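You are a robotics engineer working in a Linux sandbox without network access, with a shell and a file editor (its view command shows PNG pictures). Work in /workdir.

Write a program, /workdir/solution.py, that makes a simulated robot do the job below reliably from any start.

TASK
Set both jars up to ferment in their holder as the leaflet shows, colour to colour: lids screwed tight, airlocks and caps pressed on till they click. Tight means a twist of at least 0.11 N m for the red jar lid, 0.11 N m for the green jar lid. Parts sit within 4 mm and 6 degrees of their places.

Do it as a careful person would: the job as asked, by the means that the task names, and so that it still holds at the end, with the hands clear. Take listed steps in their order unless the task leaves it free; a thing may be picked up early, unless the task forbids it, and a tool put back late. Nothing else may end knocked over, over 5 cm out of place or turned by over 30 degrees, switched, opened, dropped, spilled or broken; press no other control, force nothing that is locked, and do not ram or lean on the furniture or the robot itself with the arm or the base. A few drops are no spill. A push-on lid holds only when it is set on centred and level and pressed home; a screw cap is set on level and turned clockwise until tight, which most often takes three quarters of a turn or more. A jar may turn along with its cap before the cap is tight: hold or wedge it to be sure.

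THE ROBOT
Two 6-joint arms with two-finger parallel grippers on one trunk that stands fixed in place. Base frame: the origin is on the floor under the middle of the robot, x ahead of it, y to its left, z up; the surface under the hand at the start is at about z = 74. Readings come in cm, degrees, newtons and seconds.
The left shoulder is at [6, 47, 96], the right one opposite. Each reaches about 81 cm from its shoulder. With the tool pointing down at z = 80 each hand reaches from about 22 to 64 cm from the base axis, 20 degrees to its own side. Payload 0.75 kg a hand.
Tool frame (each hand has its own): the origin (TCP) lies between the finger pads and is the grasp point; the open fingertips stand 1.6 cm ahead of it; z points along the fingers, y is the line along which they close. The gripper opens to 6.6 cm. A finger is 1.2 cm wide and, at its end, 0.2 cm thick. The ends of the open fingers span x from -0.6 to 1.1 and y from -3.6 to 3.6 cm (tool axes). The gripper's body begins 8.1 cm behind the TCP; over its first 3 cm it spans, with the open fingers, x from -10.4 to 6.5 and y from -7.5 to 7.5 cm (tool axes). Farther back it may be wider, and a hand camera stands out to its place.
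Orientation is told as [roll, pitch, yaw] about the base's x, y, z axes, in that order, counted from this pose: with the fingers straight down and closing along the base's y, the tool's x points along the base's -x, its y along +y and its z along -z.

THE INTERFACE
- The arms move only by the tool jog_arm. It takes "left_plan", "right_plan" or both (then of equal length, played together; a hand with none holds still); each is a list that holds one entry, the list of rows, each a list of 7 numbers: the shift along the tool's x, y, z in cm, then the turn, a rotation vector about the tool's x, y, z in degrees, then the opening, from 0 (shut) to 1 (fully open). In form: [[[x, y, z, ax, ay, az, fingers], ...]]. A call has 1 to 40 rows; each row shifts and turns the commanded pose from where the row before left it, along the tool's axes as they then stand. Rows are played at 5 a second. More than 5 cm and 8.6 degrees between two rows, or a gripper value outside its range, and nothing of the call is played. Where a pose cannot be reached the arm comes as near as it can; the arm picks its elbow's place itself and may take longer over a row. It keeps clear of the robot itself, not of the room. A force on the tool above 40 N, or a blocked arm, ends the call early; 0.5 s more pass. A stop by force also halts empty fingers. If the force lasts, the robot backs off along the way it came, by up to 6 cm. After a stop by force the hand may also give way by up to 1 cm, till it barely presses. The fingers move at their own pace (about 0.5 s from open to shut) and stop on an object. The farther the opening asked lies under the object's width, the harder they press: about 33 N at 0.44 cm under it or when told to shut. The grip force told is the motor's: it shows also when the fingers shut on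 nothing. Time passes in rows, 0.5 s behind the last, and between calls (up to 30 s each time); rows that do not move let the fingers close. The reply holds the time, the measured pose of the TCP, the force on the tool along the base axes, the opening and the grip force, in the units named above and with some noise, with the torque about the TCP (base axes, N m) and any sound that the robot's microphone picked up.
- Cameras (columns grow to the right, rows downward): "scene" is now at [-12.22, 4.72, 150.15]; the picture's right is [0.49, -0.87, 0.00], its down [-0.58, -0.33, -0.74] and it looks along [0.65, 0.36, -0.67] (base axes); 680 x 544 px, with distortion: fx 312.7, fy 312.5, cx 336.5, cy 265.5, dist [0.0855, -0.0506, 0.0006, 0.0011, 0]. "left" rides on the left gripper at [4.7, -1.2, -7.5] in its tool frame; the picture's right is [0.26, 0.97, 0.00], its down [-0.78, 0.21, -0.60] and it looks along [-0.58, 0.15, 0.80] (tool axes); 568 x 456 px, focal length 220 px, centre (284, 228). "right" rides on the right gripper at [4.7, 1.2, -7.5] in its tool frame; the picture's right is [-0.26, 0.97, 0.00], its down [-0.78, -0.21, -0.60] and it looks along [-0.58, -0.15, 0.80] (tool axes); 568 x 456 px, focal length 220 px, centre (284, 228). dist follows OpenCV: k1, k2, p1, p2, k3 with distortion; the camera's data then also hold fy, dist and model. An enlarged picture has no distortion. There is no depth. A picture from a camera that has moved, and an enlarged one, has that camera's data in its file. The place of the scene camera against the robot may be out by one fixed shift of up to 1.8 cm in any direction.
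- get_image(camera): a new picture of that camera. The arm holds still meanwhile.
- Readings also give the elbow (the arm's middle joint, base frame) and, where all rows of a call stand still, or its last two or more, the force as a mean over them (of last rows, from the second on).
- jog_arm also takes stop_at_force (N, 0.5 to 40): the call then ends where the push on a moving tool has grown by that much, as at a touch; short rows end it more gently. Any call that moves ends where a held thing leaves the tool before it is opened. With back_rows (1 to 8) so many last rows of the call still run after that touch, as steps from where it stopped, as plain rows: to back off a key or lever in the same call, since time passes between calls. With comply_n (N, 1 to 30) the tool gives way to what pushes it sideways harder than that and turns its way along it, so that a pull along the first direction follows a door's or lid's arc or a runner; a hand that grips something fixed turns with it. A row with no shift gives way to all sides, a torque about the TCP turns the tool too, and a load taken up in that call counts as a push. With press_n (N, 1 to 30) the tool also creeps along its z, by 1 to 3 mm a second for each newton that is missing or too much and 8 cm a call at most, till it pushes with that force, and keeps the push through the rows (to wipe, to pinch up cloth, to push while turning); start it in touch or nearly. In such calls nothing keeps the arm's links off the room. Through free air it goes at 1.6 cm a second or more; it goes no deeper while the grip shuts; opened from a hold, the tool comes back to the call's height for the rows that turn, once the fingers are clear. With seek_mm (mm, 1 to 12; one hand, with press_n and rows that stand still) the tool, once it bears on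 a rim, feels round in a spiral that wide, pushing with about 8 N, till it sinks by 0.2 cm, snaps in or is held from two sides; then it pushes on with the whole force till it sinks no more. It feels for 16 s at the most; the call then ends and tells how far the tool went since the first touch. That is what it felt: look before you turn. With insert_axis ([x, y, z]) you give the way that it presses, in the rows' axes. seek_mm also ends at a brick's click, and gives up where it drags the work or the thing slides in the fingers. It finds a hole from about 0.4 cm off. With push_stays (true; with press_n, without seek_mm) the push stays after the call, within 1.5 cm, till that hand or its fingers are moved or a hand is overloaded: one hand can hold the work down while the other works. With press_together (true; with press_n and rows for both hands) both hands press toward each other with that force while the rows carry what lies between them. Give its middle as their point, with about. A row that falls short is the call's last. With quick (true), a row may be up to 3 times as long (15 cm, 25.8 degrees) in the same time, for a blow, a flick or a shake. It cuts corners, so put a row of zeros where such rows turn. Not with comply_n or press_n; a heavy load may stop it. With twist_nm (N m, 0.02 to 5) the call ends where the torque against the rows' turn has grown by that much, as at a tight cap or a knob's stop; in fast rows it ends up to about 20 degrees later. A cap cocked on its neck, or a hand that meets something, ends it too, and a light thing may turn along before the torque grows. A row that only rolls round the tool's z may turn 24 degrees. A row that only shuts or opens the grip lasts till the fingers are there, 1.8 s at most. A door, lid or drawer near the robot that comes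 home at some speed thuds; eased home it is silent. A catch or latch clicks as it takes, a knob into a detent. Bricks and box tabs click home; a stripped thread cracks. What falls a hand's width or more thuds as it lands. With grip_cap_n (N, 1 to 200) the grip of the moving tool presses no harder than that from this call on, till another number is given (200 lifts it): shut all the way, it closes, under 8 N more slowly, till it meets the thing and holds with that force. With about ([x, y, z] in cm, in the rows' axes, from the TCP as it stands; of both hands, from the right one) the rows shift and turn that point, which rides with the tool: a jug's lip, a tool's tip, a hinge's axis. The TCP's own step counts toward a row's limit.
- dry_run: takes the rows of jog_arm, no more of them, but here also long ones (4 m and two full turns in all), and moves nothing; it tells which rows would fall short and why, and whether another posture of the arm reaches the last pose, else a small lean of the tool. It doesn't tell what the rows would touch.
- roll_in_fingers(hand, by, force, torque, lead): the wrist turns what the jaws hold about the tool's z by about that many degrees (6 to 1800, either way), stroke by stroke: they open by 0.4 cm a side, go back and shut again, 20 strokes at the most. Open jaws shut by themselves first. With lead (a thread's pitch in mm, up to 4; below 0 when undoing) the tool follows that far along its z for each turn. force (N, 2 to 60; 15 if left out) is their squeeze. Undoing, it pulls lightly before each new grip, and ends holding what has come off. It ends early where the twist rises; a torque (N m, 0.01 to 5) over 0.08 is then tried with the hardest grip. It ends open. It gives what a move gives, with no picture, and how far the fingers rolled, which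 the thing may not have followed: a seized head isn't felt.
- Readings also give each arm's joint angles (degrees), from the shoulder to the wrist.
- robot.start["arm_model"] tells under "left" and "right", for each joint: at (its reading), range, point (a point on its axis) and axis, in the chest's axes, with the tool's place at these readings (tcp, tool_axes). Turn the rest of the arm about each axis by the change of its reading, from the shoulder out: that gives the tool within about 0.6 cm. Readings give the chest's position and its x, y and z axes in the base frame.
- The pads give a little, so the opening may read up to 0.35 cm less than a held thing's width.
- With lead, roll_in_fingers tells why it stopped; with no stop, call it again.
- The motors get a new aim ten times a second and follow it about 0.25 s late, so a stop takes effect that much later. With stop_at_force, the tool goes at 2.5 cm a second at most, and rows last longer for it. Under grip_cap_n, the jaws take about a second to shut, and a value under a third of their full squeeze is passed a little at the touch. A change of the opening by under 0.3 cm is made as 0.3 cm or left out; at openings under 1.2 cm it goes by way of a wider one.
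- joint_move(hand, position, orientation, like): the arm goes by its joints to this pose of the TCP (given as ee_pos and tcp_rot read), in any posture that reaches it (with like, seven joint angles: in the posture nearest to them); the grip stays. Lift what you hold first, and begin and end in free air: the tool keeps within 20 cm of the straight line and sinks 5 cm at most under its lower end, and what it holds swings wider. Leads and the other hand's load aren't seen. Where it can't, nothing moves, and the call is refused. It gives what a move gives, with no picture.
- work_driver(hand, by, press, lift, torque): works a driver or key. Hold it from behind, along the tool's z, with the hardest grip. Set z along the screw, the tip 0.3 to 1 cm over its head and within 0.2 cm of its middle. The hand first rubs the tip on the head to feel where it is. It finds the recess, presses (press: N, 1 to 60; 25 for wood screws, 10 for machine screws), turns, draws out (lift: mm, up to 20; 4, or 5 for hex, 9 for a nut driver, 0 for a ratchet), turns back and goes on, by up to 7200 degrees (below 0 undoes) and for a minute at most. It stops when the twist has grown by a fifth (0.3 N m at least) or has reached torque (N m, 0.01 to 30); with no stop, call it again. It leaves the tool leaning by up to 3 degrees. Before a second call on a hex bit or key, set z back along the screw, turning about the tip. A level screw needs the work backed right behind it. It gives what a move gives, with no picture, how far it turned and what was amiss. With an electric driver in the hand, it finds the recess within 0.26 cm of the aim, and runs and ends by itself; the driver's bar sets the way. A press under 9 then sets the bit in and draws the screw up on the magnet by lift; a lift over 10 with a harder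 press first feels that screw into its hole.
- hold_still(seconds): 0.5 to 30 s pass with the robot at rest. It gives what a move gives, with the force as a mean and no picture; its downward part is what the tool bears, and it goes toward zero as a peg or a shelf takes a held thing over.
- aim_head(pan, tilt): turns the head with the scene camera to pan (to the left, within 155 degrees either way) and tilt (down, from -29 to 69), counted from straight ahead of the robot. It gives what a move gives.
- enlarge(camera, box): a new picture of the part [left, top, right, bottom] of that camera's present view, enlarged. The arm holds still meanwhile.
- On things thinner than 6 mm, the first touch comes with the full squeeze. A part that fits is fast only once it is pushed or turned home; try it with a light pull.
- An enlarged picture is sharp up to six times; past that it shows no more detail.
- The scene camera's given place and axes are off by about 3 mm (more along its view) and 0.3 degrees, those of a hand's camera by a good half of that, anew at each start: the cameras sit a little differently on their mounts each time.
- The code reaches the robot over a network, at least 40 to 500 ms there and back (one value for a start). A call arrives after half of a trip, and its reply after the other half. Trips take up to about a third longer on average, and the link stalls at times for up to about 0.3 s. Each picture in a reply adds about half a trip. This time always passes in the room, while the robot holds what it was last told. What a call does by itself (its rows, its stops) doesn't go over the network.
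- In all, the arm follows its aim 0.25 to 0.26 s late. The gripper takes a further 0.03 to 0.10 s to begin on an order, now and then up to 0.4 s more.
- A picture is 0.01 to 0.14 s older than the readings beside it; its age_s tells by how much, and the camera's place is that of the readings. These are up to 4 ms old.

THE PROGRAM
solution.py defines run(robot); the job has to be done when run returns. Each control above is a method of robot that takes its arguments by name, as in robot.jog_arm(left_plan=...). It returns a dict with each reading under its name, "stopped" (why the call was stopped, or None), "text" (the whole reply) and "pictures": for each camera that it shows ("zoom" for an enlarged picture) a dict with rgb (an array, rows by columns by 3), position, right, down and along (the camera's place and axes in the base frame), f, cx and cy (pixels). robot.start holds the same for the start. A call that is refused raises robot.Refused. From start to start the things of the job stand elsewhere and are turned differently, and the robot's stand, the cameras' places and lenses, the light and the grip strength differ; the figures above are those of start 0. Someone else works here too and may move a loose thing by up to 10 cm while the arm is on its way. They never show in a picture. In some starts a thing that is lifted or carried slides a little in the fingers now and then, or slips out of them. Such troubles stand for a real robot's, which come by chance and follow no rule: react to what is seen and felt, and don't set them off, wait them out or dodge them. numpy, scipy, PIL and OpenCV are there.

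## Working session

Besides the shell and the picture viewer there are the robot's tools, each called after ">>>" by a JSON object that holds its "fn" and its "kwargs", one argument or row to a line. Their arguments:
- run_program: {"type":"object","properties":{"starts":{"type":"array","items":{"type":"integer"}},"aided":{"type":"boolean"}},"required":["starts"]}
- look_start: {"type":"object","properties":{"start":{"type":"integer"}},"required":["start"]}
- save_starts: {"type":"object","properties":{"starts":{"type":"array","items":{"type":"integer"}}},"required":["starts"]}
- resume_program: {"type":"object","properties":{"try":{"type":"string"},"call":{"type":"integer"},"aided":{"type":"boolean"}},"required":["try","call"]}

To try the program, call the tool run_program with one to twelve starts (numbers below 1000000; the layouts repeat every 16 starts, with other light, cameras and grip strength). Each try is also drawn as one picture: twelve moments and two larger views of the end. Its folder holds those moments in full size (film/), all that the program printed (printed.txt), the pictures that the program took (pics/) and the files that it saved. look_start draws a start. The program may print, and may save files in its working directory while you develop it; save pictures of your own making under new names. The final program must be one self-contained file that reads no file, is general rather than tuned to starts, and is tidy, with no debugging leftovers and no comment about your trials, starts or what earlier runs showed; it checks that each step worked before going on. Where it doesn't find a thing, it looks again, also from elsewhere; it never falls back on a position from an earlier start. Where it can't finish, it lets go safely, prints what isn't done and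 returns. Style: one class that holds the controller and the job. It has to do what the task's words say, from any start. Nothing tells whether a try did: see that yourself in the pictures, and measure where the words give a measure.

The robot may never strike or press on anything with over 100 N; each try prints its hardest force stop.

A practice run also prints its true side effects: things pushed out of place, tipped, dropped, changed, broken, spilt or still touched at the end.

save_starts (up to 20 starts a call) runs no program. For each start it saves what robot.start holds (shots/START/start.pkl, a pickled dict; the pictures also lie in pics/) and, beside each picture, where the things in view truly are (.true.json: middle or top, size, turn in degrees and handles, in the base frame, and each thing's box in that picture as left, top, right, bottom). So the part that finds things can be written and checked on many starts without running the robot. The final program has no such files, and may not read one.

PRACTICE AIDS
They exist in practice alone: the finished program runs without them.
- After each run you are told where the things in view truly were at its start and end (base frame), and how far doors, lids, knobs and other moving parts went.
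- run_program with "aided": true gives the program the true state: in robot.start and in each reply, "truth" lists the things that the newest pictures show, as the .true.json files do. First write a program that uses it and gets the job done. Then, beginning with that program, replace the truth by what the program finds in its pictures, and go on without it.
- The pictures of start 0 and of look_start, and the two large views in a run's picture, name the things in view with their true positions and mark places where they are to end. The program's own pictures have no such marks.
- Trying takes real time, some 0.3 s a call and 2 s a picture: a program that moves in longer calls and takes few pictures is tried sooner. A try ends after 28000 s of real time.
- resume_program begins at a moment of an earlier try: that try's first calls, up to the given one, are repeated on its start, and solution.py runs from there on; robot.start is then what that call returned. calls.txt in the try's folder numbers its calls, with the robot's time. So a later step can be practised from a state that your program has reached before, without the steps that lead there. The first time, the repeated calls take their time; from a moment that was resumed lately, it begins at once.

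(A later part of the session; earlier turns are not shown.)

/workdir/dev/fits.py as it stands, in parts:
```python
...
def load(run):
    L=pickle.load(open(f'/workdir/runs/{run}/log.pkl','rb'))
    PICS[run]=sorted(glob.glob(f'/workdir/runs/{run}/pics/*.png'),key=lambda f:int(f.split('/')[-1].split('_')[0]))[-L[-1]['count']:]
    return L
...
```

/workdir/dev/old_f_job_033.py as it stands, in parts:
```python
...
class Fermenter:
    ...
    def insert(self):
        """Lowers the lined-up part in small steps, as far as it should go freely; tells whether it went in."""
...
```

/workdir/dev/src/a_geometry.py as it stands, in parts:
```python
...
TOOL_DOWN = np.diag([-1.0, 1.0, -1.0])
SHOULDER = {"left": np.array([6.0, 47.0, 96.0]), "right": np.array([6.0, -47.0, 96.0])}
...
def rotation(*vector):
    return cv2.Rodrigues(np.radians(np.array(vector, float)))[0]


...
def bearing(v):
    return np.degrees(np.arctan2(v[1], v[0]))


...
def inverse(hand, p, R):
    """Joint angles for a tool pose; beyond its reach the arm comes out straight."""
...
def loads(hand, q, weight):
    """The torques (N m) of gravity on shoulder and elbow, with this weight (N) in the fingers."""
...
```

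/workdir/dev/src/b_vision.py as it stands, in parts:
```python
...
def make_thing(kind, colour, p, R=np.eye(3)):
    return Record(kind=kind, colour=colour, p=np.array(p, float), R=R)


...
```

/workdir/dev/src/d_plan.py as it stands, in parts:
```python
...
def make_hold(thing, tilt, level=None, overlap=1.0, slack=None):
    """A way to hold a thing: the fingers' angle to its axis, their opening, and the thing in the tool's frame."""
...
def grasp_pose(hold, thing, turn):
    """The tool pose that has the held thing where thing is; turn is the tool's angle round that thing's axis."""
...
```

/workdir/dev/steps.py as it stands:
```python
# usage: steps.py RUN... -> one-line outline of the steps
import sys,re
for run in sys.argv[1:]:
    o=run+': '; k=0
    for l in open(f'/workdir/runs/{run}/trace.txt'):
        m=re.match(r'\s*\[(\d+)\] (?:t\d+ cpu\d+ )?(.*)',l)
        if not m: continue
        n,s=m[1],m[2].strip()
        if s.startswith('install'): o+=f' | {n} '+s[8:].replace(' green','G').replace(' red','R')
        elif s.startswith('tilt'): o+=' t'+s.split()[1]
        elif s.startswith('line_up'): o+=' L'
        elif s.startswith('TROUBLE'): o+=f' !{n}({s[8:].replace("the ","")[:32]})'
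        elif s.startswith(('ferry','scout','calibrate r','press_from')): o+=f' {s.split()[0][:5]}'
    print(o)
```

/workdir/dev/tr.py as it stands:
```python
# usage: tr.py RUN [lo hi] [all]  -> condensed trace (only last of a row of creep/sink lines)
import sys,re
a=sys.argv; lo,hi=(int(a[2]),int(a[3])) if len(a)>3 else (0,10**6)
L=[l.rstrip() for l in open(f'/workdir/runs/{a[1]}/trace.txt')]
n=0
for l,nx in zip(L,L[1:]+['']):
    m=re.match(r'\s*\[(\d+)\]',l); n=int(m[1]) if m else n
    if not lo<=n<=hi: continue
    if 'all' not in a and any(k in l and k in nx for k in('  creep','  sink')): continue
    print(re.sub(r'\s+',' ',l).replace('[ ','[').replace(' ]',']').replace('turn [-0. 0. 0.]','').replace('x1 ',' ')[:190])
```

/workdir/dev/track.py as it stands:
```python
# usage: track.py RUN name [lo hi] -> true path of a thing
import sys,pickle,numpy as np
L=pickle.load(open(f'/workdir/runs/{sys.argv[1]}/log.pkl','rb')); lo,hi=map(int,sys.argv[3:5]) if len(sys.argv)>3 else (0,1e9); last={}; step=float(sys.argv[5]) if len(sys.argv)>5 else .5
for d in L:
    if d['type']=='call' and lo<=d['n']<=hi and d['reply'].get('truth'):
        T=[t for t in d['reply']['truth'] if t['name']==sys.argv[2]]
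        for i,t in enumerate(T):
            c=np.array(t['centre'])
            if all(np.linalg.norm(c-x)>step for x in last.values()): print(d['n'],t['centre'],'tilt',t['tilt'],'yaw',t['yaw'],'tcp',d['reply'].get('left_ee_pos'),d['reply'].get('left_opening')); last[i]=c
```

>>> {"fn": "run_program", "kwargs": {
  "starts": [13,14,15,32,34,37,38,33,35,36],
  "aided": true
}}

```text
start 13: the program ran to its end; ended at 1393 s after 684 calls; force stops 0; side effects: none; picture: runs/037_start13/film.png
truly, at the start (base frame, cm): jar holder middle [51.1, 7.7, 75.5], turned -87.0 degrees; beet jar middle [59.5, 27.9, 79.7], turned -83.0 degrees; glass weight middle [48.7, 26.1, 75.4], turned -82.0 degrees; airlock float middle [63.5, 18.0, 75.6], turned -171.0 degrees; bean jar middle [62.9, 41.5, 79.7], turned 157.0 degrees; glass weight middle [33.9, 40.0, 75.4], turned -34.0 degrees; airlock float middle [38.5, 0.3, 75.6], turned 106.0 degrees; red jar lid middle [36.7, 24.0, 75.4], turned 59.0 degrees; red airlock middle [49.5, -9.1, 75.6], turned 70.0 degrees; red airlock cap middle [38.6, -9.3, 74.6], turned -180.0 degrees; green jar lid middle [49.1, 38.8, 75.4], turned 23.0 degrees; green airlock middle [51.8, -24.4, 75.6], turned -54.0 degrees; green airlock cap middle [37.6, -19.1, 74.6], turned 143.0 degrees; drying block middle [58.0, -12.5, 75.0], turned -90.0 degrees
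truly, at the end (base frame, cm): jar holder middle [50.9, 7.9, 75.5], turned -87.0 degrees; beet jar middle [50.6, 13.3, 80.5], turned 151.0 degrees; glass weight middle [51.1, 2.3, 84.4], turned 33.0 degrees; airlock float middle [51.2, 2.3, 90.8], turned -160.0 degrees; bean jar middle [51.1, 2.3, 80.5], turned -66.0 degrees; glass weight middle [50.5, 13.3, 84.4], turned 107.0 degrees; airlock float middle [50.8, 13.3, 90.8], turned 125.0 degrees; red jar lid middle [50.6, 13.3, 86.5], turned 56.0 degrees; red airlock middle [50.6, 13.3, 89.8], turned 163.0 degrees; red airlock cap middle [50.6, 13.3, 93.1], turned -157.0 degrees; green jar lid middle [51.1, 2.3, 86.5], turned -85.0 degrees; green airlock middle [51.1, 2.3, 89.8], turned 125.0 degrees; green airlock cap middle [51.1, 2.3, 93.1], turned -165.0 degrees; lock peg middle [36.5, 61.0, 76.1], turned -90.0 degrees; hub nut middle [36.5, 53.0, 74.8], turned 0.0 degrees; square slider middle [46.0, 51.5, 75.5], turned -96.0 degrees
Both jars are set up.

start 14: the program ran to its end; ended at 1341 s after 737 calls; force stops 0; side effects: none; picture: runs/037_start14/film.png
truly, at the start (base frame, cm): jar holder middle [46.3, 9.6, 75.5], turned -84.0 degrees; beet jar middle [46.2, 35.2, 79.7], turned -55.0 degrees; glass weight middle [29.8, 2.4, 75.4], turned -62.0 degrees; airlock float middle [34.6, -17.1, 75.6], turned -18.0 degrees; bean jar middle [64.6, 40.5, 79.7], turned 22.0 degrees; glass weight middle [36.3, 32.2, 75.4], turned 82.0 degrees; airlock float middle [32.0, -6.2, 75.6], turned 125.0 degrees; red jar lid middle [30.2, 43.7, 75.4], turned -103.0 degrees; red airlock middle [50.6, -22.1, 75.6], turned 119.0 degrees; red airlock cap middle [31.2, -11.8, 74.6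], turned -173.0 degrees; green jar lid middle [43.7, 26.2, 75.4], turned 179.0 degrees; green airlock middle [42.4, -7.9, 75.6], turned 166.0 degrees; green airlock cap middle [31.7, 16.8, 74.6], turned -156.0 degrees; drying block middle [53.0, -12.5, 75.0], turned -90.0 degrees; leaflet middle [71.7, 12.6, 87.3], turned -84.0 degrees; square slider middle [41.0, 51.5, 75.5], turned -96.0 degrees
truly, at the end (base frame, cm): jar holder middle [46.1, 9.8, 75.5], turned -85.0 degrees; beet jar middle [45.6, 15.2, 80.5], turned 139.0 degrees; glass weight middle [46.4, 4.3, 84.4], turned 175.0 degrees; bean jar middle [46.5, 4.3, 80.5], turned -131.0 degrees; glass weight middle [45.6, 15.2, 84.4], turned -144.0 degrees; red jar lid middle [45.6, 15.2, 86.5], turned -165.0 degrees; red airlock middle [45.6, 15.2, 89.8], turned 160.0 degrees; red airlock cap middle [45.6, 15.2, 93.1], turned -144.0 degrees; green jar lid middle [46.5, 4.3, 86.5], turned -77.0 degrees; green airlock middle [46.5, 4.3, 89.8], turned 150.0 degrees; green airlock cap middle [46.5, 4.3, 93.1], turned 151.0 degrees; lock peg middle [31.5, 61.0, 76.1], turned -90.0 degrees; hub nut middle [31.5, 53.0, 74.8], turned 0.0 degrees; square slider middle [41.0, 51.5, 75.5], turned -96.0 degrees; square slider middle [41.0, 59.5, 75.5], turned -86.0 degrees; pop lid middle [32.0, 72.5, 75.5], turned 0.0 degrees
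Trouble: the weight is not between the fingers
Both jars are set up.

start 15: the program ran to its end; ended at 1277 s after 704 calls; force stops 0; side effects: none; picture: runs/037_start15/film.png
truly, at the start (base frame, cm): jar holder middle [51.7, 10.9, 75.5], turned 148.0 degrees; beet jar middle [50.9, 32.0, 79.7], turned -123.0 degrees; glass weight middle [33.3, 45.1, 75.4], turned -51.0 degrees; airlock float middle [38.8, -14.9, 75.6], turned -52.0 degrees; bean jar middle [74.7, 43.2, 79.7], turned 153.0 degrees; glass weight middle [58.6, 41.0, 75.4], turned -120.0 degrees; airlock float middle [38.8, -9.1, 75.6], turned -129.0 degrees; red jar lid middle [37.3, 31.9, 75.4], turned 11.0 degrees; red airlock middle [62.5, 29.7, 75.6], turned 92.0 degrees; red airlock cap middle [34.2, 10.3, 74.6], turned 154.0 degrees; green jar lid middle [41.1, 47.3, 75.4], turned 7.0 degrees; green airlock middle [48.1, -7.1, 75.6], turned -62.0 degrees; green airlock cap middle [46.6, -16.9, 74.6], turned 90.0 degrees; drying block middle [58.0, -7.5, 75.0], turned -90.0 degrees; leaflet middle [76.5, 16.2, 87.3], turned -93.0 degrees
truly, at the end (base frame, cm): jar holder middle [51.5, 11.0, 75.5], turned 147.0 degrees; beet jar middle [56.1, 8.1, 80.5], turned 44.0 degrees; glass weight middle [46.8, 13.9, 84.4], turned -135.0 degrees; airlock float middle [46.9, 13.9, 90.8], turned -29.0 degrees; bean jar middle [46.9, 14.0, 80.5], turned -49.0 degrees; glass weight middle [56.0, 7.9, 84.4], turned 30.0 degrees; airlock float middle [56.1, 8.1, 90.8], turned -120.0 degrees; red jar lid middle [56.1, 8.1, 86.5], turned 75.0 degrees; red airlock middle [56.1, 8.1, 89.8], turned 93.0 degrees; red airlock cap middle [56.1, 8.1, 93.1], turned 112.0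 degrees; green jar lid middle [46.9, 14.0, 86.5], turned 105.0 degrees; green airlock middle [46.9, 14.0, 89.8], turned 109.0 degrees; green airlock cap middle [46.9, 14.0, 93.1], turned 123.0 degrees; hub nut middle [36.5, 58.0, 74.8], turned 0.0 degrees; lock peg middle [36.5, 66.0, 76.1], turned -90.0 degrees; square slider middle [46.0, 56.5, 75.5], turned -96.0 degrees
Trouble: the left arm was stopped: stopped in row 7 (left hand): the arm was blocked; the commanded pose is now the measured one
Trouble: the left arm was stopped: stopped in row 9 (left hand): the arm was blocked; the commanded pose is now the measured one
Trouble: the weight is not between the fingers
Both jars are set up.

start 32: the program ran to its end; ended at 1476 s after 772 calls; force stops 0; side effects: none; picture: runs/037_start32/film.png
truly, at the start (base frame, cm): jar holder middle [44.5, 27.3, 75.5], turned -4.0 degrees; beet jar middle [51.8, 39.1, 79.7], turned -13.0 degrees; glass weight middle [32.9, 43.2, 75.4], turned 143.0 degrees; airlock float middle [38.7, 13.2, 75.6], turned 77.0 degrees; bean jar middle [56.4, 54.3, 79.7], turned 40.0 degrees; glass weight middle [40.5, 46.8, 75.4], turned 112.0 degrees; airlock float middle [49.3, 4.3, 75.6], turned -167.0 degrees; red jar lid middle [51.3, 11.2, 75.4], turned -27.0 degrees; red airlock middle [42.4, -5.7, 75.6], turned -78.0 degrees; red airlock cap middle [28.0, 31.7, 74.6], turned 139.0 degrees; green jar lid middle [46.5, 55.3, 75.4], turned 165.0 degrees; green airlock middle [26.2, 18.7, 75.6], turned 67.0 degrees; green airlock cap middle [30.4, 5.5, 74.6], turned 119.0 degrees; drying block middle [40.1, 2.3, 75.0], turned -71.0 degrees; square slider middle [41.0, 66.5, 75.5], turned -96.0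 degrees; hub nut middle [31.5, 68.0, 74.8], turned 0.0 degrees
truly, at the end (base frame, cm): jar holder middle [44.4, 27.3, 75.5], turned -4.0 degrees; beet jar middle [38.9, 27.6, 80.5], turned -67.0 degrees; glass weight middle [38.8, 27.6, 84.4], turned 24.0 degrees; airlock float middle [39.0, 27.6, 90.8], turned 50.0 degrees; bean jar middle [49.9, 27.0, 80.5], turned -99.0 degrees; glass weight middle [49.8, 27.0, 84.4], turned -94.0 degrees; red jar lid middle [38.9, 27.6, 86.5], turned 134.0 degrees; red airlock middle [38.9, 27.6, 89.8], turned -163.0 degrees; red airlock cap middle [38.9, 27.6, 93.1], turned -151.0 degrees; green jar lid middle [49.9, 27.0, 86.5], turned 142.0 degrees; green airlock middle [49.9, 27.0, 89.8], turned 131.0 degrees; green airlock cap middle [49.9, 27.0, 93.1], turned -136.0 degrees; hub nut middle [31.5, 68.0, 74.8], turned 0.0 degrees; square slider middle [41.0, 66.5, 75.5], turned -96.0 degrees; lock peg middle [31.5, 76.0, 76.1], turned -90.0 degrees; square slider middle [41.0, 74.5, 75.5], turned -86.0 degrees
Both jars are set up.

start 34: the program ran to its end; ended at 1446 s after 726 calls; force stops 0; side effects: none; picture: runs/037_start34/film.png
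truly, at the start (base frame, cm): jar holder middle [50.3, 7.4, 75.5], turned -110.0 degrees; beet jar middle [35.9, 1.2, 79.7], turned -162.0 degrees; glass weight middle [37.5, 36.4, 75.4], turned 26.0 degrees; airlock float middle [38.2, 18.2, 75.6], turned 65.0 degrees; bean jar middle [33.6, 25.7, 79.7], turned 151.0 degrees; glass weight middle [57.6, 27.4, 75.4], turned 23.0 degrees; airlock float middle [28.5, -20.8, 75.6], turned -147.0 degrees; red jar lid middle [45.9, 28.5, 75.4], turned 69.0 degrees; red airlock middle [60.9, -19.1, 75.6], turned -115.0 degrees; red airlock cap middle [39.0, -9.0, 74.6], turned -103.0 degrees; green jar lid middle [28.8, 16.0, 75.4], turned 165.0 degrees; green airlock middle [46.5, -11.9, 75.6], turned 79.0 degrees; green airlock cap middle [26.7, 3.7, 74.6], turned 54.0 degrees; drying block middle [53.0, -17.5, 75.0], turned -90.0 degrees; square slider middle [41.0, 46.5, 75.5], turned -96.0 degrees; hub nut middle [31.5, 48.0, 74.8], turned 0.0 degrees
truly, at the end (base frame, cm): jar holder middle [50.0, 7.5, 75.5], turned -112.0 degrees; beet jar middle [51.9, 12.6, 80.5], turned 136.0 degrees; glass weight middle [51.8, 12.7, 84.4], turned -19.0 degrees; airlock float middle [47.7, 2.3, 90.8], turned 130.0 degrees; bean jar middle [47.8, 2.4, 80.5], turned -9.0 degrees; glass weight middle [47.7, 2.4, 84.4], turned 179.0 degrees; red jar lid middle [51.9, 12.6, 86.5], turned -163.0 degrees; red airlock middle [51.9, 12.6, 89.8], turned 128.0 degrees; red airlock cap middle [51.9, 12.6, 93.1], turned -79.0 degrees; green jar lid middle [47.8, 2.4, 86.5], turned -143.0 degrees; green airlock middle [47.8, 2.4, 89.8], turned 152.0 degrees; green airlock cap middle [47.8, 2.4, 93.1], turned 127.0 degrees; lock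 peg middle [31.5, 56.0, 76.1], turned -90.0 degrees; hub nut middle [31.5, 48.0, 74.8], turned 0.0 degrees; square slider middle [41.0, 54.5, 75.5], turned -86.0 degrees; square slider middle [41.0, 46.5, 75.5], turned -96.0 degrees
Both jars are set up.

start 37: the program ran to its end; ended at 1383 s after 638 calls; force stops 0; side effects: none; picture: runs/037_start37/film.png
truly, at the start (base frame, cm): jar holder middle [35.3, 17.0, 75.5], turned -7.0 degrees; beet jar middle [53.3, 27.2, 79.7], turned 179.0 degrees; glass weight middle [52.4, 13.9, 75.4], turned 3.0 degrees; airlock float middle [51.8, 8.3, 75.6], turned -146.0 degrees; bean jar middle [53.1, 45.5, 79.7], turned -140.0 degrees; glass weight middle [42.8, 29.2, 75.4], turned 43.0 degrees; airlock float middle [56.6, 2.4, 75.6], turned -66.0 degrees; red jar lid middle [33.6, 30.7, 75.4], turned 143.0 degrees; red airlock middle [40.8, -12.2, 75.6], turned -74.0 degrees; red airlock cap middle [33.3, 0.0, 74.6], turned -44.0 degrees; green jar lid middle [33.6, 45.6, 75.4], turned 73.0 degrees; green airlock middle [57.5, -6.5, 75.6], turned -102.0 degrees; green airlock cap middle [34.6, -12.2, 74.6], turned -85.0 degrees; drying block middle [53.0, -7.5, 75.0], turned -90.0 degrees; leaflet middle [73.0, 12.7, 87.3], turned -86.0 degrees
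truly, at the end (base frame, cm): jar holder middle [35.2, 17.1, 75.5], turned -7.0 degrees; beet jar middle [29.7, 17.8, 80.5], turned 180.0 degrees; glass weight middle [40.6, 16.5, 84.4], turned -44.0 degrees; airlock float middle [40.6, 16.6, 90.8], turned -91.0 degrees; bean jar middle [40.6, 16.5, 80.5], turned 108.0 degrees; glass weight middle [29.5, 17.8, 84.4], turned 100.0 degrees; red jar lid middle [29.7, 17.8, 86.5], turned 92.0 degrees; red airlock middle [29.7, 17.8, 89.8], turned 100.0 degrees; red airlock cap middle [29.7, 17.8, 93.1], turned -20.0 degrees; green jar lid middle [40.6, 16.6, 86.5], turned -159.0 degrees; green airlock middle [40.6, 16.6, 89.8], turned 124.0 degrees; green airlock cap middle [40.6, 16.6, 93.1], turned -61.0 degrees; hub nut middle [31.5, 58.0, 74.8], turned 0.0 degrees; lock peg middle [31.5, 66.0, 76.1], turned -90.0 degrees; square slider middle [41.0, 56.5, 75.5], turned -96.0 degrees; square slider middle [41.0, 64.5, 75.5], turned -86.0 degrees
Both jars are set up.

start 38: the program ran to its end; ended at 1277 s after 677 calls; force stops 0; side effects: none; picture: runs/037_start38/film.png
truly, at the start (base frame, cm): jar holder middle [45.6, 7.6, 75.5], turned 96.0 degrees; beet jar middle [41.9, 29.3, 79.7], turned -156.0 degrees; glass weight middle [29.2, 1.8, 75.4], turned -146.0 degrees; airlock float middle [33.6, 21.6, 75.6], turned -173.0 degrees; bean jar middle [55.9, 40.7, 79.7], turned 161.0 degrees; glass weight middle [41.3, 41.7, 75.4], turned -45.0 degrees; airlock float middle [35.0, -16.2, 75.6], turned -97.0 degrees; red jar lid middle [28.4, 29.6, 75.4], turned -167.0 degrees; red airlock middle [24.9, 19.7, 75.6], turned -63.0 degrees; red airlock cap middle [27.4, -8.8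, 74.6], turned -89.0 degrees; green jar lid middle [27.9, 42.9, 75.4], turned 113.0 degrees; green airlock middle [22.9, -20.5, 75.6], turned 67.0 degrees; green airlock cap middle [26.4, 9.3, 74.6], turned -47.0 degrees; drying block middle [48.0, -12.5, 75.0], turned -90.0 degrees; square slider middle [36.0, 51.5, 75.5], turned -96.0 degrees; leaflet middle [68.0, 4.2, 87.3], turned -98.0 degrees
truly, at the end (base frame, cm): jar holder middle [45.4, 7.8, 75.5], turned 96.0 degrees; beet jar middle [45.9, 2.3, 80.5], turned -54.0 degrees; glass weight middle [45.8, 2.4, 84.4], turned -24.0 degrees; airlock float middle [45.9, 2.4, 90.8], turned -122.0 degrees; bean jar middle [44.8, 13.3, 80.5], turned 36.0 degrees; glass weight middle [44.8, 13.2, 84.4], turned -117.0 degrees; airlock float middle [44.7, 13.3, 90.8], turned -73.0 degrees; red jar lid middle [45.9, 2.3, 86.5], turned -176.0 degrees; red airlock middle [45.9, 2.3, 89.8], turned 179.0 degrees; red airlock cap middle [45.9, 2.3, 93.1], turned -40.0 degrees; green jar lid middle [44.8, 13.3, 86.5], turned -107.0 degrees; green airlock middle [44.8, 13.3, 89.8], turned 121.0 degrees; green airlock cap middle [44.8, 13.3, 93.1], turned 30.0 degrees; lock peg middle [26.5, 61.0, 76.1], turned -90.0 degrees; hub nut middle [26.5, 53.0, 74.8], turned 0.0 degrees; square slider middle [36.0, 51.5, 75.5], turned -96.0 degrees
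Both jars are set up.

start 33: the program ran to its end; ended at 1463 s after 814 calls; force stops 0; side effects: none; picture: runs/037_start33/film.png
truly, at the start (base frame, cm): jar holder middle [55.6, 6.2, 75.5], turned 3.0 degrees; beet jar middle [60.5, 46.4, 79.7], turned -37.0 degrees; glass weight middle [64.1, 33.9, 75.4], turned 110.0 degrees; airlock float middle [53.7, 15.5, 75.6], turned 106.0 degrees; bean jar middle [43.4, 38.8, 79.7], turned 8.0 degrees; glass weight middle [45.1, 16.3, 75.4], turned 154.0 degrees; airlock float middle [40.1, -16.4, 75.6], turned -61.0 degrees; red jar lid middle [45.2, 27.7, 75.4], turned 169.0 degrees; red airlock middle [34.2, 14.7, 75.6], turned 159.0 degrees; red airlock cap middle [56.0, -16.4, 74.6], turned -140.0 degrees; green jar lid middle [62.1, 22.2, 75.4], turned -3.0 degrees; green airlock middle [56.8, -4.6, 75.6], turned -96.0 degrees; green airlock cap middle [47.5, -6.9, 74.6], turned -36.0 degrees; drying block middle [63.0, -7.5, 75.0], turned -90.0 degrees
truly, at the end (base frame, cm): jar holder middle [55.5, 6.3, 75.5], turned 2.0 degrees; beet jar middle [50.0, 6.1, 80.5], turned 176.0 degrees; glass weight middle [60.9, 6.5, 84.4], turned 74.0 degrees; airlock float middle [61.0, 6.5, 90.8], turned 158.0 degrees; bean jar middle [60.9, 6.6, 80.5], turned 25.0 degrees; glass weight middle [49.8, 6.2, 84.4], turned 87.0 degrees; airlock float middle [50.0, 6.0, 90.8], turned -33.0 degrees; red jar lid middle [50.0, 6.1, 86.5], turned -77.0 degrees; red airlock middle [50.0, 6.1, 89.8], turned 111.0 degrees; red airlock cap middle [50.0, 6.1, 93.1], turned -76.0 degrees; green jar lid middle [60.9, 6.6, 86.5], turned 149.0 degrees; green airlock middle [60.9, 6.6, 89.8],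 turned 137.0 degrees; green airlock cap middle [60.9, 6.6, 93.1], turned -35.0 degrees; hub nut middle [41.5, 58.0, 74.8], turned 0.0 degrees; lock peg middle [41.5, 66.0, 76.1], turned -90.0 degrees; square slider middle [51.0, 56.5, 75.5], turned -96.0 degrees
Both jars are set up.

start 35: the program ran to its end; ended at 1484 s after 673 calls; force stops 0; side effects: none; picture: runs/037_start35/film.png
truly, at the start (base frame, cm): jar holder middle [46.3, 7.7, 75.5], turned 155.0 degrees; beet jar middle [53.0, 26.8, 79.7], turned 33.0 degrees; glass weight middle [24.3, 24.0, 75.4], turned -150.0 degrees; airlock float middle [33.8, -14.7, 75.6], turned -175.0 degrees; bean jar middle [69.8, 39.4, 79.7], turned -128.0 degrees; glass weight middle [43.2, 24.0, 75.4], turned 113.0 degrees; airlock float middle [46.5, -12.7, 75.6], turned 167.0 degrees; red jar lid middle [33.9, 23.3, 75.4], turned 134.0 degrees; red airlock middle [44.0, -18.5, 75.6], turned 166.0 degrees; red airlock cap middle [27.7, 0.4, 74.6], turned -36.0 degrees; green jar lid middle [35.5, 38.9, 75.4], turned 33.0 degrees; green airlock middle [33.1, -20.8, 75.6], turned 142.0 degrees; green airlock cap middle [38.7, -6.0, 74.6], turned 46.0 degrees; drying block middle [53.0, -12.5, 75.0], turned -90.0 degrees; leaflet middle [70.5, 2.6, 87.3], turned -89.0 degrees
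truly, at the end (base frame, cm): jar holder middle [46.2, 7.9, 75.5], turned 154.0 degrees; beet jar middle [51.2, 5.5, 80.5], turned 170.0 degrees; glass weight middle [41.1, 10.3, 84.4], turned -171.0 degrees; airlock float middle [51.1, 5.7, 90.8], turned -136.0 degrees; bean jar middle [41.2, 10.3, 80.5], turned 72.0 degrees; glass weight middle [51.1, 5.5, 84.4], turned -47.0 degrees; airlock float middle [41.3, 10.2, 90.8], turned 156.0 degrees; red jar lid middle [51.2, 5.5, 86.5], turned -169.0 degrees; red airlock middle [51.2, 5.5, 89.8], turned 91.0 degrees; red airlock cap middle [51.2, 5.5, 93.1], turned 29.0 degrees; green jar lid middle [41.2, 10.3, 86.5], turned 156.0 degrees; green airlock middle [41.2, 10.3, 89.8], turned 114.0 degrees; green airlock cap middle [41.2, 10.3, 93.1], turned 57.0 degrees; lock peg middle [31.5, 61.0, 76.1], turned -90.0 degrees; hub nut middle [31.5, 53.0, 74.8], turned 0.0 degrees; square slider middle [41.0, 51.5, 75.5], turned -96.0 degrees
Trouble: the red jar is not where it was
Both jars are set up.

start 36: the program ran to its end; ended at 1217 s after 657 calls; force stops 0; side effects: none; picture: runs/037_start36/film.png
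truly, at the start (base frame, cm): jar holder middle [50.9, 6.3, 75.5], turned -74.0 degrees; beet jar middle [38.2, 6.8, 79.7], turned 83.0 degrees; glass weight middle [29.4, 38.5, 75.4], turned -151.0 degrees; airlock float middle [26.9, 18.7, 75.6], turned 32.0 degrees; bean jar middle [55.4, 36.2, 79.7], turned 138.0 degrees; glass weight middle [37.4, 15.2, 75.4], turned -15.0 degrees; airlock float middle [33.5, -26.0, 75.6], turned 170.0 degrees; red jar lid middle [27.7, 6.1, 75.4], turned -130.0 degrees; red airlock middle [44.0, -3.4, 75.6], turned -85.0 degrees; red airlock cap middle [27.1, -4.4, 74.6], turned -97.0 degrees; green jar lid middle [43.2, 32.2, 75.4], turned -118.0 degrees; green airlock middle [35.6, -12.7, 75.6], turned 27.0 degrees; green airlock cap middle [44.8, -9.6, 74.6], turned 47.0 degrees; drying block middle [53.0, -17.5, 75.0], turned -90.0 degrees; square slider middle [41.0, 46.5, 75.5], turned -96.0 degrees; hub nut middle [31.5, 48.0, 74.8], turned 0.0 degrees
truly, at the end (base frame, cm): jar holder middle [50.7, 6.5, 75.5], turned -75.0 degrees; beet jar middle [49.2, 11.9, 80.5], turned -111.0 degrees; glass weight middle [49.1, 11.9, 84.4], turned 79.0 degrees; airlock float middle [52.1, 1.4, 90.8], turned 139.0 degrees; bean jar middle [52.1, 1.2, 80.5], turned 35.0 degrees; glass weight middle [52.2, 1.3, 84.4], turned -45.0 degrees; red jar lid middle [49.2, 11.9, 86.5], turned -90.0 degrees; red airlock middle [49.2, 11.9, 89.8], turned 70.0 degrees; red airlock cap middle [49.2, 11.9, 93.1], turned -54.0 degrees; green jar lid middle [52.1, 1.2, 86.5], turned 37.0 degrees; green airlock middle [52.1, 1.2, 89.8], turned 172.0 degrees; green airlock cap middle [52.1, 1.2, 93.1], turned 58.0 degrees; lock peg middle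 [31.5, 56.0, 76.1], turned -90.0 degrees; hub nut middle [31.5, 48.0, 74.8], turned 0.0 degrees; square slider middle [41.0, 54.5, 75.5], turned -86.0 degrees; square slider middle [41.0, 46.5, 75.5], turned -96.0 degrees
Both jars are set up.
```

```bash
cd /workdir/dev; R="037_start13 037_start14 037_start15 037_start32 037_start33 037_start34 037_start35 037_start36 037_start37 037_start38"; python3 verify.py $R; python3 steps.py 037_start14 037_start15 037_start33 037_start32 037_start35
```

```text
037_start13: snaps 4 thuds 0 slid 0 lineups 13 fmax 29
037_start14: snaps 4 thuds 0 slid 0 lineups 16 fmax 21
037_start15: snaps 4 thuds 0 slid 1 lineups 12 fmax 19
037_start32: snaps 4 thuds 0 slid 0 lineups 19 fmax 22
037_start33: snaps 4 thuds 0 slid 0 lineups 19 fmax 20
037_start34: snaps 4 thuds 0 slid 0 lineups 16 fmax 18
037_start35: snaps 4 thuds 0 slid 1 lineups 12 fmax 17
037_start36: snaps 4 thuds 0 slid 1 lineups 12 fmax 23
037_start37: snaps 4 thuds 0 slid 0 lineups 12 fmax 18
037_start38: snaps 4 thuds 0 slid 0 lineups 13 fmax 17
037_start14:  calib | 61 jarG t25 L | 104 jarR t25 L | 148 weightG t25 L | 190 weightR t25 !197(weight is not between fingers) | 208 weightR t25 L | 251 lidG t25 L | 323 lidR t25 L | 394 airlockG ferry t60 L | 451 airlockR ferry t60 L | 508 floatG t25 L | 545 floatR t35 L | 582 capG t25 L L L | 661 capR t25 L L L
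037_start15:  calib | 61 jarR t30 L | 102 jarG t35 !112(left arm was stopped: stopped in) !114(left arm was stopped: stopped in) | 132 jarG t25 L | 176 weightR t30 L | 222 weightG t25 !229(weight is not between fingers) | 240 weightG t25 L | 282 lidR t30 L | 359 lidG t25 L | 430 airlockR t70 L | 476 airlockG t55 L | 522 floatR t35 L | 561 floatG t35 L | 599 capR t30 L | 644 capG ferry t25 L
037_start33:  calib | 61 jarG t40 L | 105 jarR t25 L | 146 weightG t40 L | 191 weightR t25 L | 233 lidG t40 L | 304 lidR t25 L L L L L L | 471 airlockG ferry t55 L | 530 airlockR t70 L | 570 floatG t40 L | 610 floatR t45 L | 648 capG t40 L L L press | 751 capR ferry t25 L
037_start32:  calib | 61 jarG t25 L | 102 jarR t25 L | 143 weightG t25 L | 188 weightR t25 L | 231 lidG t25 L | 299 lidR t25 L | 384 airlockG t65 L | 422 airlockR ferry t60 L | 488 floatG t25 L | 527 floatR t25 L | 564 capG t25 L | 600 capR t25 L L L L L L L L
037_start35:  calib | 61 jarR t25 !65(red jar is not where it was) | 74 jarR t25 L | 116 jarG t25 L | 160 weightR t25 L | 206 weightG t25 L | 248 lidR t25 L | 322 lidG t25 L | 394 airlockR ferry t60 L | 453 airlockG ferry t60 L | 510 floatR t30 L | 547 floatG t45 L | 590 capR t25 L | 634 capG t25 L
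```

```bash
cd /workdir/dev && python3 tr.py 037_start14 190 215 | cut -c1-150; python3 track.py 037_start14 "glass weight" 188 216 0.3 | cut -c1-110; echo; python3 tr.py 037_start15 102 140 | grep -v "stops so far.*\]$" | cut -c1-150;  python3 track.py 037_start15 "bean jar" 100 140 0.5 | cut -c1-110; echo; python3 tr.py 037_start15 222 247 | grep -v "stops so" | cut -c1-150; python3 track.py 037_start15 "glass weight" 221 247 0.3 | cut -c1-110
```

```text
 [190] fit weight q0.86 shift [0.08 -0.05 0.] turn [-0. 0.1 0.]
[190] t353 cpu36 install weight red
 [190] tilt 25 cost 0.8
[190] t353 cpu37 pick weight
 [194] fit weight q0.96 shift [0.02 0.08 -0.01] turn [0. 0. -0.]
 [196] grasp error [-0.16 0.12 0.03] force [-3.0, 1.9, 1.9]
 [197] TROUBLE the weight is not between the fingers
[197] t368 cpu37 free_hands
[199] t371 cpu37 take_stock
[199] t371 cpu37 survey
 [208] loose ['red lid', 'green lid', 'red airlock', 'green airlock', 'weight', 'red cap', 'green cap', 'float', 'float']
[208] t380 cpu42 install weight red
 [208] tilt 25 cost 0.9
[208] t380 cpu43 pick weight
 [212] fit weight q0.95 shift [0.04 0.13 -0.01] turn [0. 0. -0.]
 [214] grasp error [0.03 -0.04 -0.05] force [-0.3, -0.8, 2.7]
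 [215] width 1.36
188 [46.8, 4.1, 84.4] tilt 0 yaw -73.0 tcp [44.42, 6.06, 92.94] 6.58
188 [36.3, 32.2, 75.4] tilt 0 yaw 82.0 tcp [44.42, 6.06, 92.94] 6.58
195 [29.5, 36.8, 75.5] tilt 0 yaw 83.0 tcp [35.21, 31.04, 78.55] 3.59
216 [29.5, 36.8, 78.3] tilt 1 yaw 83.0 tcp [29.16, 36.37, 79.86] 1.36

 [102] fit jar q0.70 shift [0.02 -0.19 0.01] turn [0. -0.1 0.]
[102] t219 cpu27 install jar green
 [102] tilt 35 cost 2.9
[102] t219 cpu28 pick jar
 [106] fit jar q0.74 shift [0. -0.08 0.22] turn [-0. -0. 0.]
 [108] grasp error [0.07 0.11 0.01] force [-9.6, -0.3, 0.9]
 [109] width 5.8
 [112] TROUBLE the left arm was stopped: stopped in row 7 (left hand): the arm was blocked; the commanded pose is now the measured one
[112] t239 cpu28 free_hands
[112] t239 cpu28 take_stock
[112] t239 cpu28 survey
 [114] TROUBLE the left arm was stopped: stopped in row 9 (left hand): the arm was blocked; the commanded pose is now the measured one
[114] t243 cpu29 free_hands
[114] t243 cpu29 take_stock
[114] t243 cpu29 survey
 [124] loose ['red lid', 'green lid', 'red airlock', 'green airlock', 'weight', 'weight', 'red cap', 'green cap', 'float', 'float']
[124] t258 cpu35 put_down jar
 [132] fit jar q0.74 shift [0.74 -1.09 0.05] turn [0. -0. -0.]
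[132] t284 cpu36 install jar green
 [132] tilt 25 cost 0.2
[132] t284 cpu37 pick jar
 [136] fit jar q0.72 shift [0.01 0.17 0.] turn [-0. -0. -0.]
 [138] grasp error [-0.11 0.01 0.01] force [-4.2, 1.4, 1.3]
 [139] width 5.84
100 [74.7, 43.2, 79.7] tilt 0 yaw 153.0 tcp [53.59, 10.15, 89.65] 6.6
110 [74.7, 43.1, 81.0] tilt 1 yaw 153.0 tcp [74.97, 43.2, 82.83] 5.8
111 [73.5, 42.9, 81.3] tilt 5 yaw 153.0 tcp [73.89, 43.0, 83.1] 5.8
112 [73.2, 42.9, 80.0] tilt 6 yaw 153.0 tcp [73.56, 43.0, 81.86] 5.8
113 [71.5, 43.6, 80.1] tilt 4 yaw 155.0 tcp [71.82, 43.66, 81.94] 5.8
115 [49.4, 50.9, 106.4] tilt 7 yaw 169.0 tcp [49.48, 50.89, 108.18] 5.8
116 [27.6, 51.9, 108.1] tilt 2 yaw -178.0 tcp [28.05, 51.9, 110.06] 5.8
125 [51.6, 33.8, 82.5] tilt 7 yaw 113.0 tcp [51.77, 33.87, 84.64] 5.8
127 [51.8, 33.3, 80.0] tilt 6 yaw 113.0 tcp [51.9, 33.42, 82.14] 5.8
129 [52.2, 32.6, 79.8] tilt 0 yaw 113.0 tcp [52.13, 33.27, 82.38] 6.6
140 [52.7, 32.7, 83.0] tilt 1 yaw 113.0 tcp [52.77, 32.84, 84.8] 5.84

 [222] fit weight q0.88 shift [0.05 -0.01 -0.07] turn [-0.2 -0.2 -0.]
[222] t420 cpu42 install weight green
 [222] tilt 25 cost 0.9
[222] t420 cpu43 pick weight
 [226] fit weight q0.93 shift [-0.02 -0.14 -0.1] turn [0. -0. 0.]
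 [228] grasp error [0.11 0.03 0.07] force [1.3, 1.4, 2.1]
 [229] TROUBLE the weight is not between the fingers
[229] t437 cpu44 free_hands
[231] t440 cpu44 take_stock
[231] t440 cpu44 survey
 [240] loose ['red lid', 'green lid', 'red airlock', 'green airlock', 'weight', 'red cap', 'green cap', 'float', 'float']
[240] t447 cpu49 install weight green
 [240] tilt 25 cost 0.7
[240] t447 cpu50 pick weight
 [244] fit weight q0.96 shift [-0. -0.07 -0.04] turn [0. -0. -0.]
 [246] grasp error [-0.2 -0.05 -0.03] force [-2.1, 0.8, 3.1]
 [247] width 1.36
221 [33.3, 45.1, 75.4] tilt 0 yaw -51.0 tcp [53.93, 9.62, 92.34] 6.6
221 [56.3, 7.8, 84.4] tilt 0 yaw -120.0 tcp [53.93, 9.62, 92.34] 6.6
227 [41.0, 39.7, 75.5] tilt 0 yaw -50.0 tcp [33.52, 46.09, 78.78] 3.6
```

```bash
cd /workdir/dev && f(){ python3 tr.py $1 $2 $3 | grep -E "miss|sink|push|snap|slid|press" | cut -c1-110; echo; }; f 037_start32 600 772; f 037_start33 304 430
```

```text
 [614] miss [0.25 0.36 -1.84] radial 0.03 across 0.44 lean 0.5 steer 0.14 in -0.40 0.66
 [621] close miss [0.03 -0.05 -0.46] across -0.03
 [629] sink [-0.16 0.07 -0.03] behind 0.41 [-0.8, 0.1, 8.2]
 [634] miss [0.38 0.29 -2.13] radial 0.17 across 0.44 lean 0.2 steer 0.21 in -0.40 0.67
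 [642] close miss [0.08 -0.02 -0.43] across 0.03
 [646] sink [-0.12 0.09 -0.22] behind 0.37 [-2.8, 1.1, 6.9]
 [651] miss [0.27 0.31 -2.04] radial 0.07 across 0.41 lean 1.1 steer 0.16 in -0.41 0.66
 [659] close miss [0.03 -0.07 -0.34] across -0.04
 [663] sink [-0.2 0.09 -0.25] behind 0.30 [0.7, 0.9, 9.1]
 [668] miss [0.15 0.07 -1.9] radial 0.09 across 0.14 lean 0.8 steer 0.17 in -0.42 0.66
 [675] close miss [0.12 -0.11 -0.47] across -0.03
 [680] miss [0.1 -0.03 -1.95] radial 0.10 across 0.03 lean 0.1 steer 0.18 in -0.42 0.66
 [689] close miss [0.04 -0. -0.39] across 0.02
 [697] sink [-0.14 0.14 -0.12] behind 0.41 [-0.1, 0.8, 10.2]
 [702] miss [0.34 0.08 -2.24] radial 0.25 across 0.25 lean 1.8 steer 0.25 in -0.42 0.66
 [706] miss [0.2 0.11 -2.04] radial 0.11 across 0.20 lean 0.1 steer 0.18 in -0.42 0.66
 [714] close miss [-0.02 0.03 -0.41] across 0.01
 [717] sink [-0.15 0.09 -0.39] behind 0.36 [-0.6, -0.1, 9.3]
 [722] miss [0.1 0.17 -1.92] radial 0.00 across 0.19 lean 0.5 steer 0.11 in -0.44 0.65
 [731] close miss [-0.02 -0.04 -0.39] across -0.04
 [734] sink [-0.23 0.14 -0.38] behind 0.38 [0.4, -0.1, 12.0]
 [739] miss [0.1 0.18 -1.66] radial -0.01 across 0.21 lean 2.1 steer 0.10 in -0.45 0.65
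 [743] miss [0.12 0.09 -1.83] radial 0.06 across 0.14 lean 0.3 steer 0.14 in -0.45 0.65
 [750] close miss [0.03 -0. -0.41] across 0.01
 [757] sink [0.04 -0.09 0.63] behind 0.00 [0.8, -0.9, 1.5]
[757] t1452 cpu79 press
 [758] push 3.0 [-0.04 0. -0.05] [0.9, -1.8, 8.3]
 [759] push 5.5 [-0.06 -0.01 -0.07] [0.9, -1.7, 14.6]
 [760] push 8.0 [-0.08 0. -0.06] [-1.5, 1.2, 7.8]
 [761] push 10.5 [-0.07 0.04 -0.07] [-2.0, -0.1, 11.3]
 [762] ['heard: snap']
 [762] push 13.0 [-0.15 0.11 -0.19] [0.9, -0.1, 16.2]

 [317] miss [0.2 0.06 -2.67] radial 0.10 across 0.18 lean 0.8 steer 0.05 in -0.25 0.25
 [333] close miss [0.08 -0.18 -0.12] across -0.07
 [338] miss [0.25 0.16 -2.61] radial 0.07 across 0.29 lean 0.2 steer 0.03 in -0.26 0.25
 [347] close miss [0.01 -0.02 -0.45] across -0.00
 [352] sink [-0.12 0.18 0.02] behind 0.25 [1.9, -1.8, 9.4]
 [357] miss [0.17 -0.02 -2.68] radial 0.14 across 0.10 lean 0.8 steer 0.05 in -0.26 0.25
 [369] close miss [0.03 -0.02 -0.27] across 0.01
 [376] sink [-0.14 0.15 0.03] behind 0.36 [1.3, -2.4, 9.0]
 [381] miss [0.03 0.15 -2.77] radial -0.08 across 0.12 lean 0.4 steer -0.04 in -0.27 0.25
 [392] close miss [0.16 -0.13 -0.43] across 0.02
 [397] miss [0.06 0.22 -2.66] radial -0.11 across 0.20 lean 0.3 steer -0.05 in -0.27 0.25
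 [410] close miss [0.11 -0.06 -0.14] across 0.04
 [415] miss [0.03 0.03 -2.71] radial 0.00 across 0.04 lean 0.4 steer -0.01 in -0.27 0.25
 [425] close miss [0.01 -0.05 -0.42] across -0.03
```

```bash
cd /workdir/dev && python3 lagview.py 037_start15 108 116 | cut -c1-200; python3 lagview.py 035_start1 122 128 | cut -c1-200; cat > /tmp/heave.py <<'EOF'
from fits import *
def q_of(r,h='left'): return inverse(h,np.array(r[h+'_ee_pos']),Rotation.from_euler('xyz',r[h+'_tcp_rot'],degrees=True).as_matrix()@TOOL_DOWN)
rows=[]
for run in sys.argv[1:]:
    L=load(run); p=R=None; last=None
    for d in L:
        if d['type']!='call': continue
        if d['name']=='joint_move' and d['args']['hand']=='left':
            p=np.array(d['args']['position']); R=Rotation.from_euler('xyz',d['args']['orientation'],degrees=True).as_matrix()@TOOL_DOWN; c0=inverse('left',p,R)
        if 'left_plan' in d['args']:
            for row in np.round(d['args']['left_plan'][0],2): p=p+R@row[:3]; R=R@rotation(*row[3:6])
            q=q_of(d['reply']); cmd=inverse('left',p,R); op=d['reply']['left_opening']
            jar=abs(op-5.82)<.06 and d['n']<150 and d['args']['left_plan'][0][-1][6]==0
            if cmd[1]-c0[1]<-2 and (jar or loads('left',q,0)[0]>8.3): rows.append((loads('left',q,3.3*jar)[0],loads('left',q,5.94*jar)[0],jar,q[1]-cmd[1],run,d['n'],bool(d['reply']['stopped']),q.round(0)))
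            c0=cmd
for r in sorted(rows,key=lambda r:-r[0])[:22]: print('%.2f %.2f jar%d lag %.1f'%r[:4],*r[4:])
EOF
PYTHONPATH=. python3 /tmp/heave.py $(cd ../runs; ls -d 035_* 036_* 037_*)
```

```text
108 q [ -0.  60.  44.  15.  43. -23.] dcmd [-0.27  5.15 -6.58 -0.58  1.28  0.73] dq [-0.17  5.36 -7.03 -0.4   1.52  0.72] lag [ 0.08  0.57  0.49 -0.33  0.04  0.3 ]
109 q [ -0.  61.  44.  15.  43. -24.] dcmd [0. 0. 0. 0. 0. 0.] dq [-0.03  0.05 -0.04  0.34 -0.01 -0.56] lag [ 0.05  0.62  0.45  0.01  0.03 -0.25]
110 q [ -0.  60.  41.  15.  47. -23.] dcmd [ 0.06 -5.92 -2.45 -0.14  3.13  0.94] dq [ 0.   -0.03 -2.68 -0.34  3.48  1.09] lag [-0.01  6.52  0.22 -0.19  0.38 -0.11]
111 q [ -0.  61.  39.  14.  53. -21.] dcmd [-25.64 -34.68  38.51  11.79   4.42 -22.42] dq [-0.07  0.06 -2.05 -0.88  6.14  2.09] lag [ 25.56  41.25 -40.33 -12.86   2.1   24.41]
113 q [  0.  57.  48.  14.  50. -20.] dcmd [ 33.49 -25.67  16.   -19.01   2.84  34.55] dq [ 0.53 -3.78  8.92  0.27 -2.34  0.56] lag [ -7.4   63.13 -47.41   6.42  -3.09  -9.58]
115 q [  8.  -7. 101.   8.  52. -10.] dcmd [ 0.28 -3.12  4.81 -0.18 -1.61  0.31] dq [  7.45 -63.63  52.39  -6.59   1.43   9.77] lag [-0.23  2.62  0.17  0.01 -0.05 -0.12]
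116 q [ 13. -42. 121.   1.  75.  -1.] dcmd [  4.83 -33.19  19.89  -7.4   23.57  10.24] dq [  5.3  -34.82  20.11  -6.83  23.58   9.69] lag [ 0.24  0.99  0.4   0.58 -0.04 -0.67]
122 q [-37.  53.  59.   0.  29.   2.] dcmd [ 0.    0.31  0.01  0.01 -0.32 -0.01] dq [ 0.01  0.06 -0.01 -0.02 -0.55 -0.  ] lag [-0.11  0.84  0.62 -0.48  0.32  0.36]
123 q [-37.  52.  58.  -0.  30.   2.] dcmd [-0.1  -4.74 -1.52 -0.74  1.9   0.66] dq [-0.03 -0.06 -0.98 -0.22  1.65  0.01] lag [-0.05  5.52  1.16  0.04  0.07 -0.29]
124 q [-37.  52.  55.  -0.  35.   3.] dcmd [-0.69 -2.02 -2.86 -0.49  4.65  0.85] dq [-0.53 -0.15 -2.91 -0.49  4.96  1.02] lag [ 0.12  7.39  1.11  0.04  0.38 -0.12]
126 q [-33.  48.  62.   0.  35.   3.] dcmd [ 31.29 -57.57  51.01   2.36   9.4   -3.38] dq [ 3.7  -4.26  7.16  0.64 -0.22 -0.35] lag [-27.47  60.71 -42.74  -1.68  -9.25   2.91]
128 q [ -3. -16. 111.   2.  44.  -1.] dcmd [ 3.37 -5.73  5.97  0.46  0.01 -0.67] dq [ 30.78 -64.21  48.78   2.1    9.49  -3.72] lag [-0.05  2.22  0.07 -0.04  0.23 -0.14]Traceback (most recent call last):
  File "/tmp/heave.py", line 1, in <module>
    from fits import *
  File "/workdir/dev/fits.py", line 3, in <module>
    from util import sheet
  File "/workdir/dev/util.py", line 1, in <module>
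    import numpy as np, cv2, pickle, json, glob
ModuleNotFoundError: No module named 'cv2'
```

```bash
cd /workdir/dev && cp /tmp/heave.py heave.py && python3 heave.py $(cd ../runs; ls -d 035_* 036_* 037_*)
```

```text
11.90 13.72 jar1 lag 6.5 037_start15 110 False [ -0.  60.  41.  15.  47. -23.]
11.85 13.64 jar1 lag 41.2 037_start15 111 True [ -0.  61.  39.  14.  53. -21.]
11.55 13.28 jar1 lag 63.1 037_start15 113 True [  0.  57.  48.  14.  50. -20.]
11.51 13.32 jar1 lag 7.4 035_start1 124 True [-37.  52.  55.  -0.  35.   3.]
11.48 13.28 jar1 lag 5.5 035_start1 123 False [-37.  52.  58.  -0.  30.   2.]
11.45 13.26 jar1 lag 4.2 035_start1 67 False [-37.  51.  58.   0.  30.   2.]
11.40 13.21 jar1 lag 4.2 035_start1 86 False [-37.  50.  59.   1.  29.   2.]
11.14 12.88 jar1 lag 60.7 035_start1 126 True [-33.  48.  62.   0.  35.   3.]
11.13 12.84 jar1 lag 4.0 035_start3 93 False [-6. 49. 57.  1. 47.  1.]
11.13 12.83 jar1 lag 3.7 037_start35 124 False [-6. 49. 57.  1. 48. -0.]
10.09 11.66 jar1 lag 3.8 037_start14 69 False [-7. 38. 78. -1. 37.  1.]
10.08 11.43 jar1 lag 3.7 036_start12 86 False [-31.  45.  65. -23.  79. 110.]
10.05 11.62 jar1 lag 0.8 036_start12 87 False [-46.  36.  74.   3.  45.  -4.]
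9.81 11.33 jar1 lag 3.7 037_start13 112 False [-20.  36.  81.  -1.  38.  -0.]
9.63 9.63 jar0 lag 3.1 037_start15 569 False [-62.  62.  44.   1.  39.   1.]
9.63 9.63 jar0 lag 3.6 037_start14 553 False [-67.  61.  44.  -1.  39.   0.]
9.63 9.63 jar0 lag 2.1 037_start33 278 False [-29.  61.  33.  30.  61. -52.]
9.61 9.61 jar0 lag 1.8 037_start33 283 False [-29.  60.  35.  30.  61. -52.]
9.61 9.61 jar0 lag 2.3 037_start33 293 False [-30.  60.  36.  27.  59. -53.]
9.60 9.60 jar0 lag 1.9 037_start33 288 False [-29.  60.  36.  30.  60. -53.]
9.60 11.12 jar1 lag 3.3 037_start13 69 False [-6. 34. 87. -1. 29. -1.]
9.60 9.60 jar0 lag 1.8 037_start33 268 False [-29.  60.  36.  30.  60. -53.]
```

```bash
cd /workdir/dev && cat > /tmp/h2.py <<'EOF'
import sys; sys.path.insert(0,'/workdir/dev')
from fits import *
for name,p in (('L15 jar',(74.7,43.2,74)),('L3 jar',(69.8,39.4,74)),('L1 hole',(61,6.7,77)),('L9 hole',(63.7,13.6,77)),('L4 hole',(52.4,1,77)),('70',(76,47,74)),('72',(78,47,74))):
    o=name
    for tilt in (25,30,35,40,45,50,55):
        t=make_thing('jar',None,p); h=make_hold(t,tilt); P,R=grasp_pose(h,t,bearing(t.p-SHOULDER['left'])); q=inverse('left',P,R)
        o+=f' | t{tilt} {loads("left",q,3.3)[0]:.1f} j6 {q[4]:.0f}'
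    print(o)
EOF
python3 /tmp/h2.py; python3 - <<'EOF'
import json,glob,numpy as np
for s in range(16):
    T=json.load(open(glob.glob(f'/workdir/shots/{s}/**/*scene*.true.json',recursive=True)[0]))
    T=T if isinstance(T,list) else T.get('things',T)
    print(s,[round(float(np.hypot(t['centre'][0]-6,t['centre'][1]-47)),1) for t in T if t['name'] in('beet jar','bean jar')],end='; ')
EOF
```

```text
L15 jar | t25 12.2 j6 65 | t30 11.9 j6 49 | t35 11.7 j6 38 | t40 11.5 j6 28 | t45 11.4 j6 18 | t50 11.3 j6 9 | t55 11.2 j6 1
L3 jar | t25 11.2 j6 46 | t30 11.0 j6 36 | t35 10.8 j6 27 | t40 10.7 j6 18 | t45 10.5 j6 10 | t50 10.4 j6 1 | t55 10.3 j6 7
L1 hole | t25 12.0 j6 64 | t30 11.8 j6 50 | t35 11.6 j6 39 | t40 11.4 j6 30 | t45 11.2 j6 20 | t50 11.1 j6 11 | t55 11.0 j6 3
L9 hole | t25 11.7 j6 57 | t30 11.5 j6 46 | t35 11.3 j6 36 | t40 11.1 j6 26 | t45 10.9 j6 17 | t50 10.8 j6 9 | t55 10.7 j6 0
L4 hole | t25 11.4 j6 53 | t30 11.2 j6 42 | t35 11.0 j6 33 | t40 10.8 j6 24 | t45 10.6 j6 15 | t50 10.5 j6 6 | t55 10.4 j6 2
70 | t25 12.2 j6 69 | t30 12.2 j6 55 | t35 12.0 j6 41 | t40 11.8 j6 31 | t45 11.6 j6 21 | t50 11.5 j6 12 | t55 11.4 j6 3
72 | t25 12.2 j6 68 | t30 12.3 j6 63 | t35 12.4 j6 53 | t40 12.2 j6 37 | t45 12.0 j6 27 | t50 11.9 j6 17 | t55 11.7 j6 8
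0 [46.5, 50.9]; 1 [54.5, 38.3]; 2 [54.7, 34.9]; 3 [51.2, 64.3]; 4 [51.5, 50.6]; 5 [51.3, 47.1]; 6 [40.0, 50.3]; 7 [45.6, 52.0]; 8 [53.8, 48.9]; 9 [43.3, 55.3]; 10 [32.2, 53.9]; 11 [50.8, 39.2]; 12 [41.9, 51.9]; 13 [56.8, 57.2]; 14 [41.9, 59.0]; 15 [47.3, 68.8]; 
```

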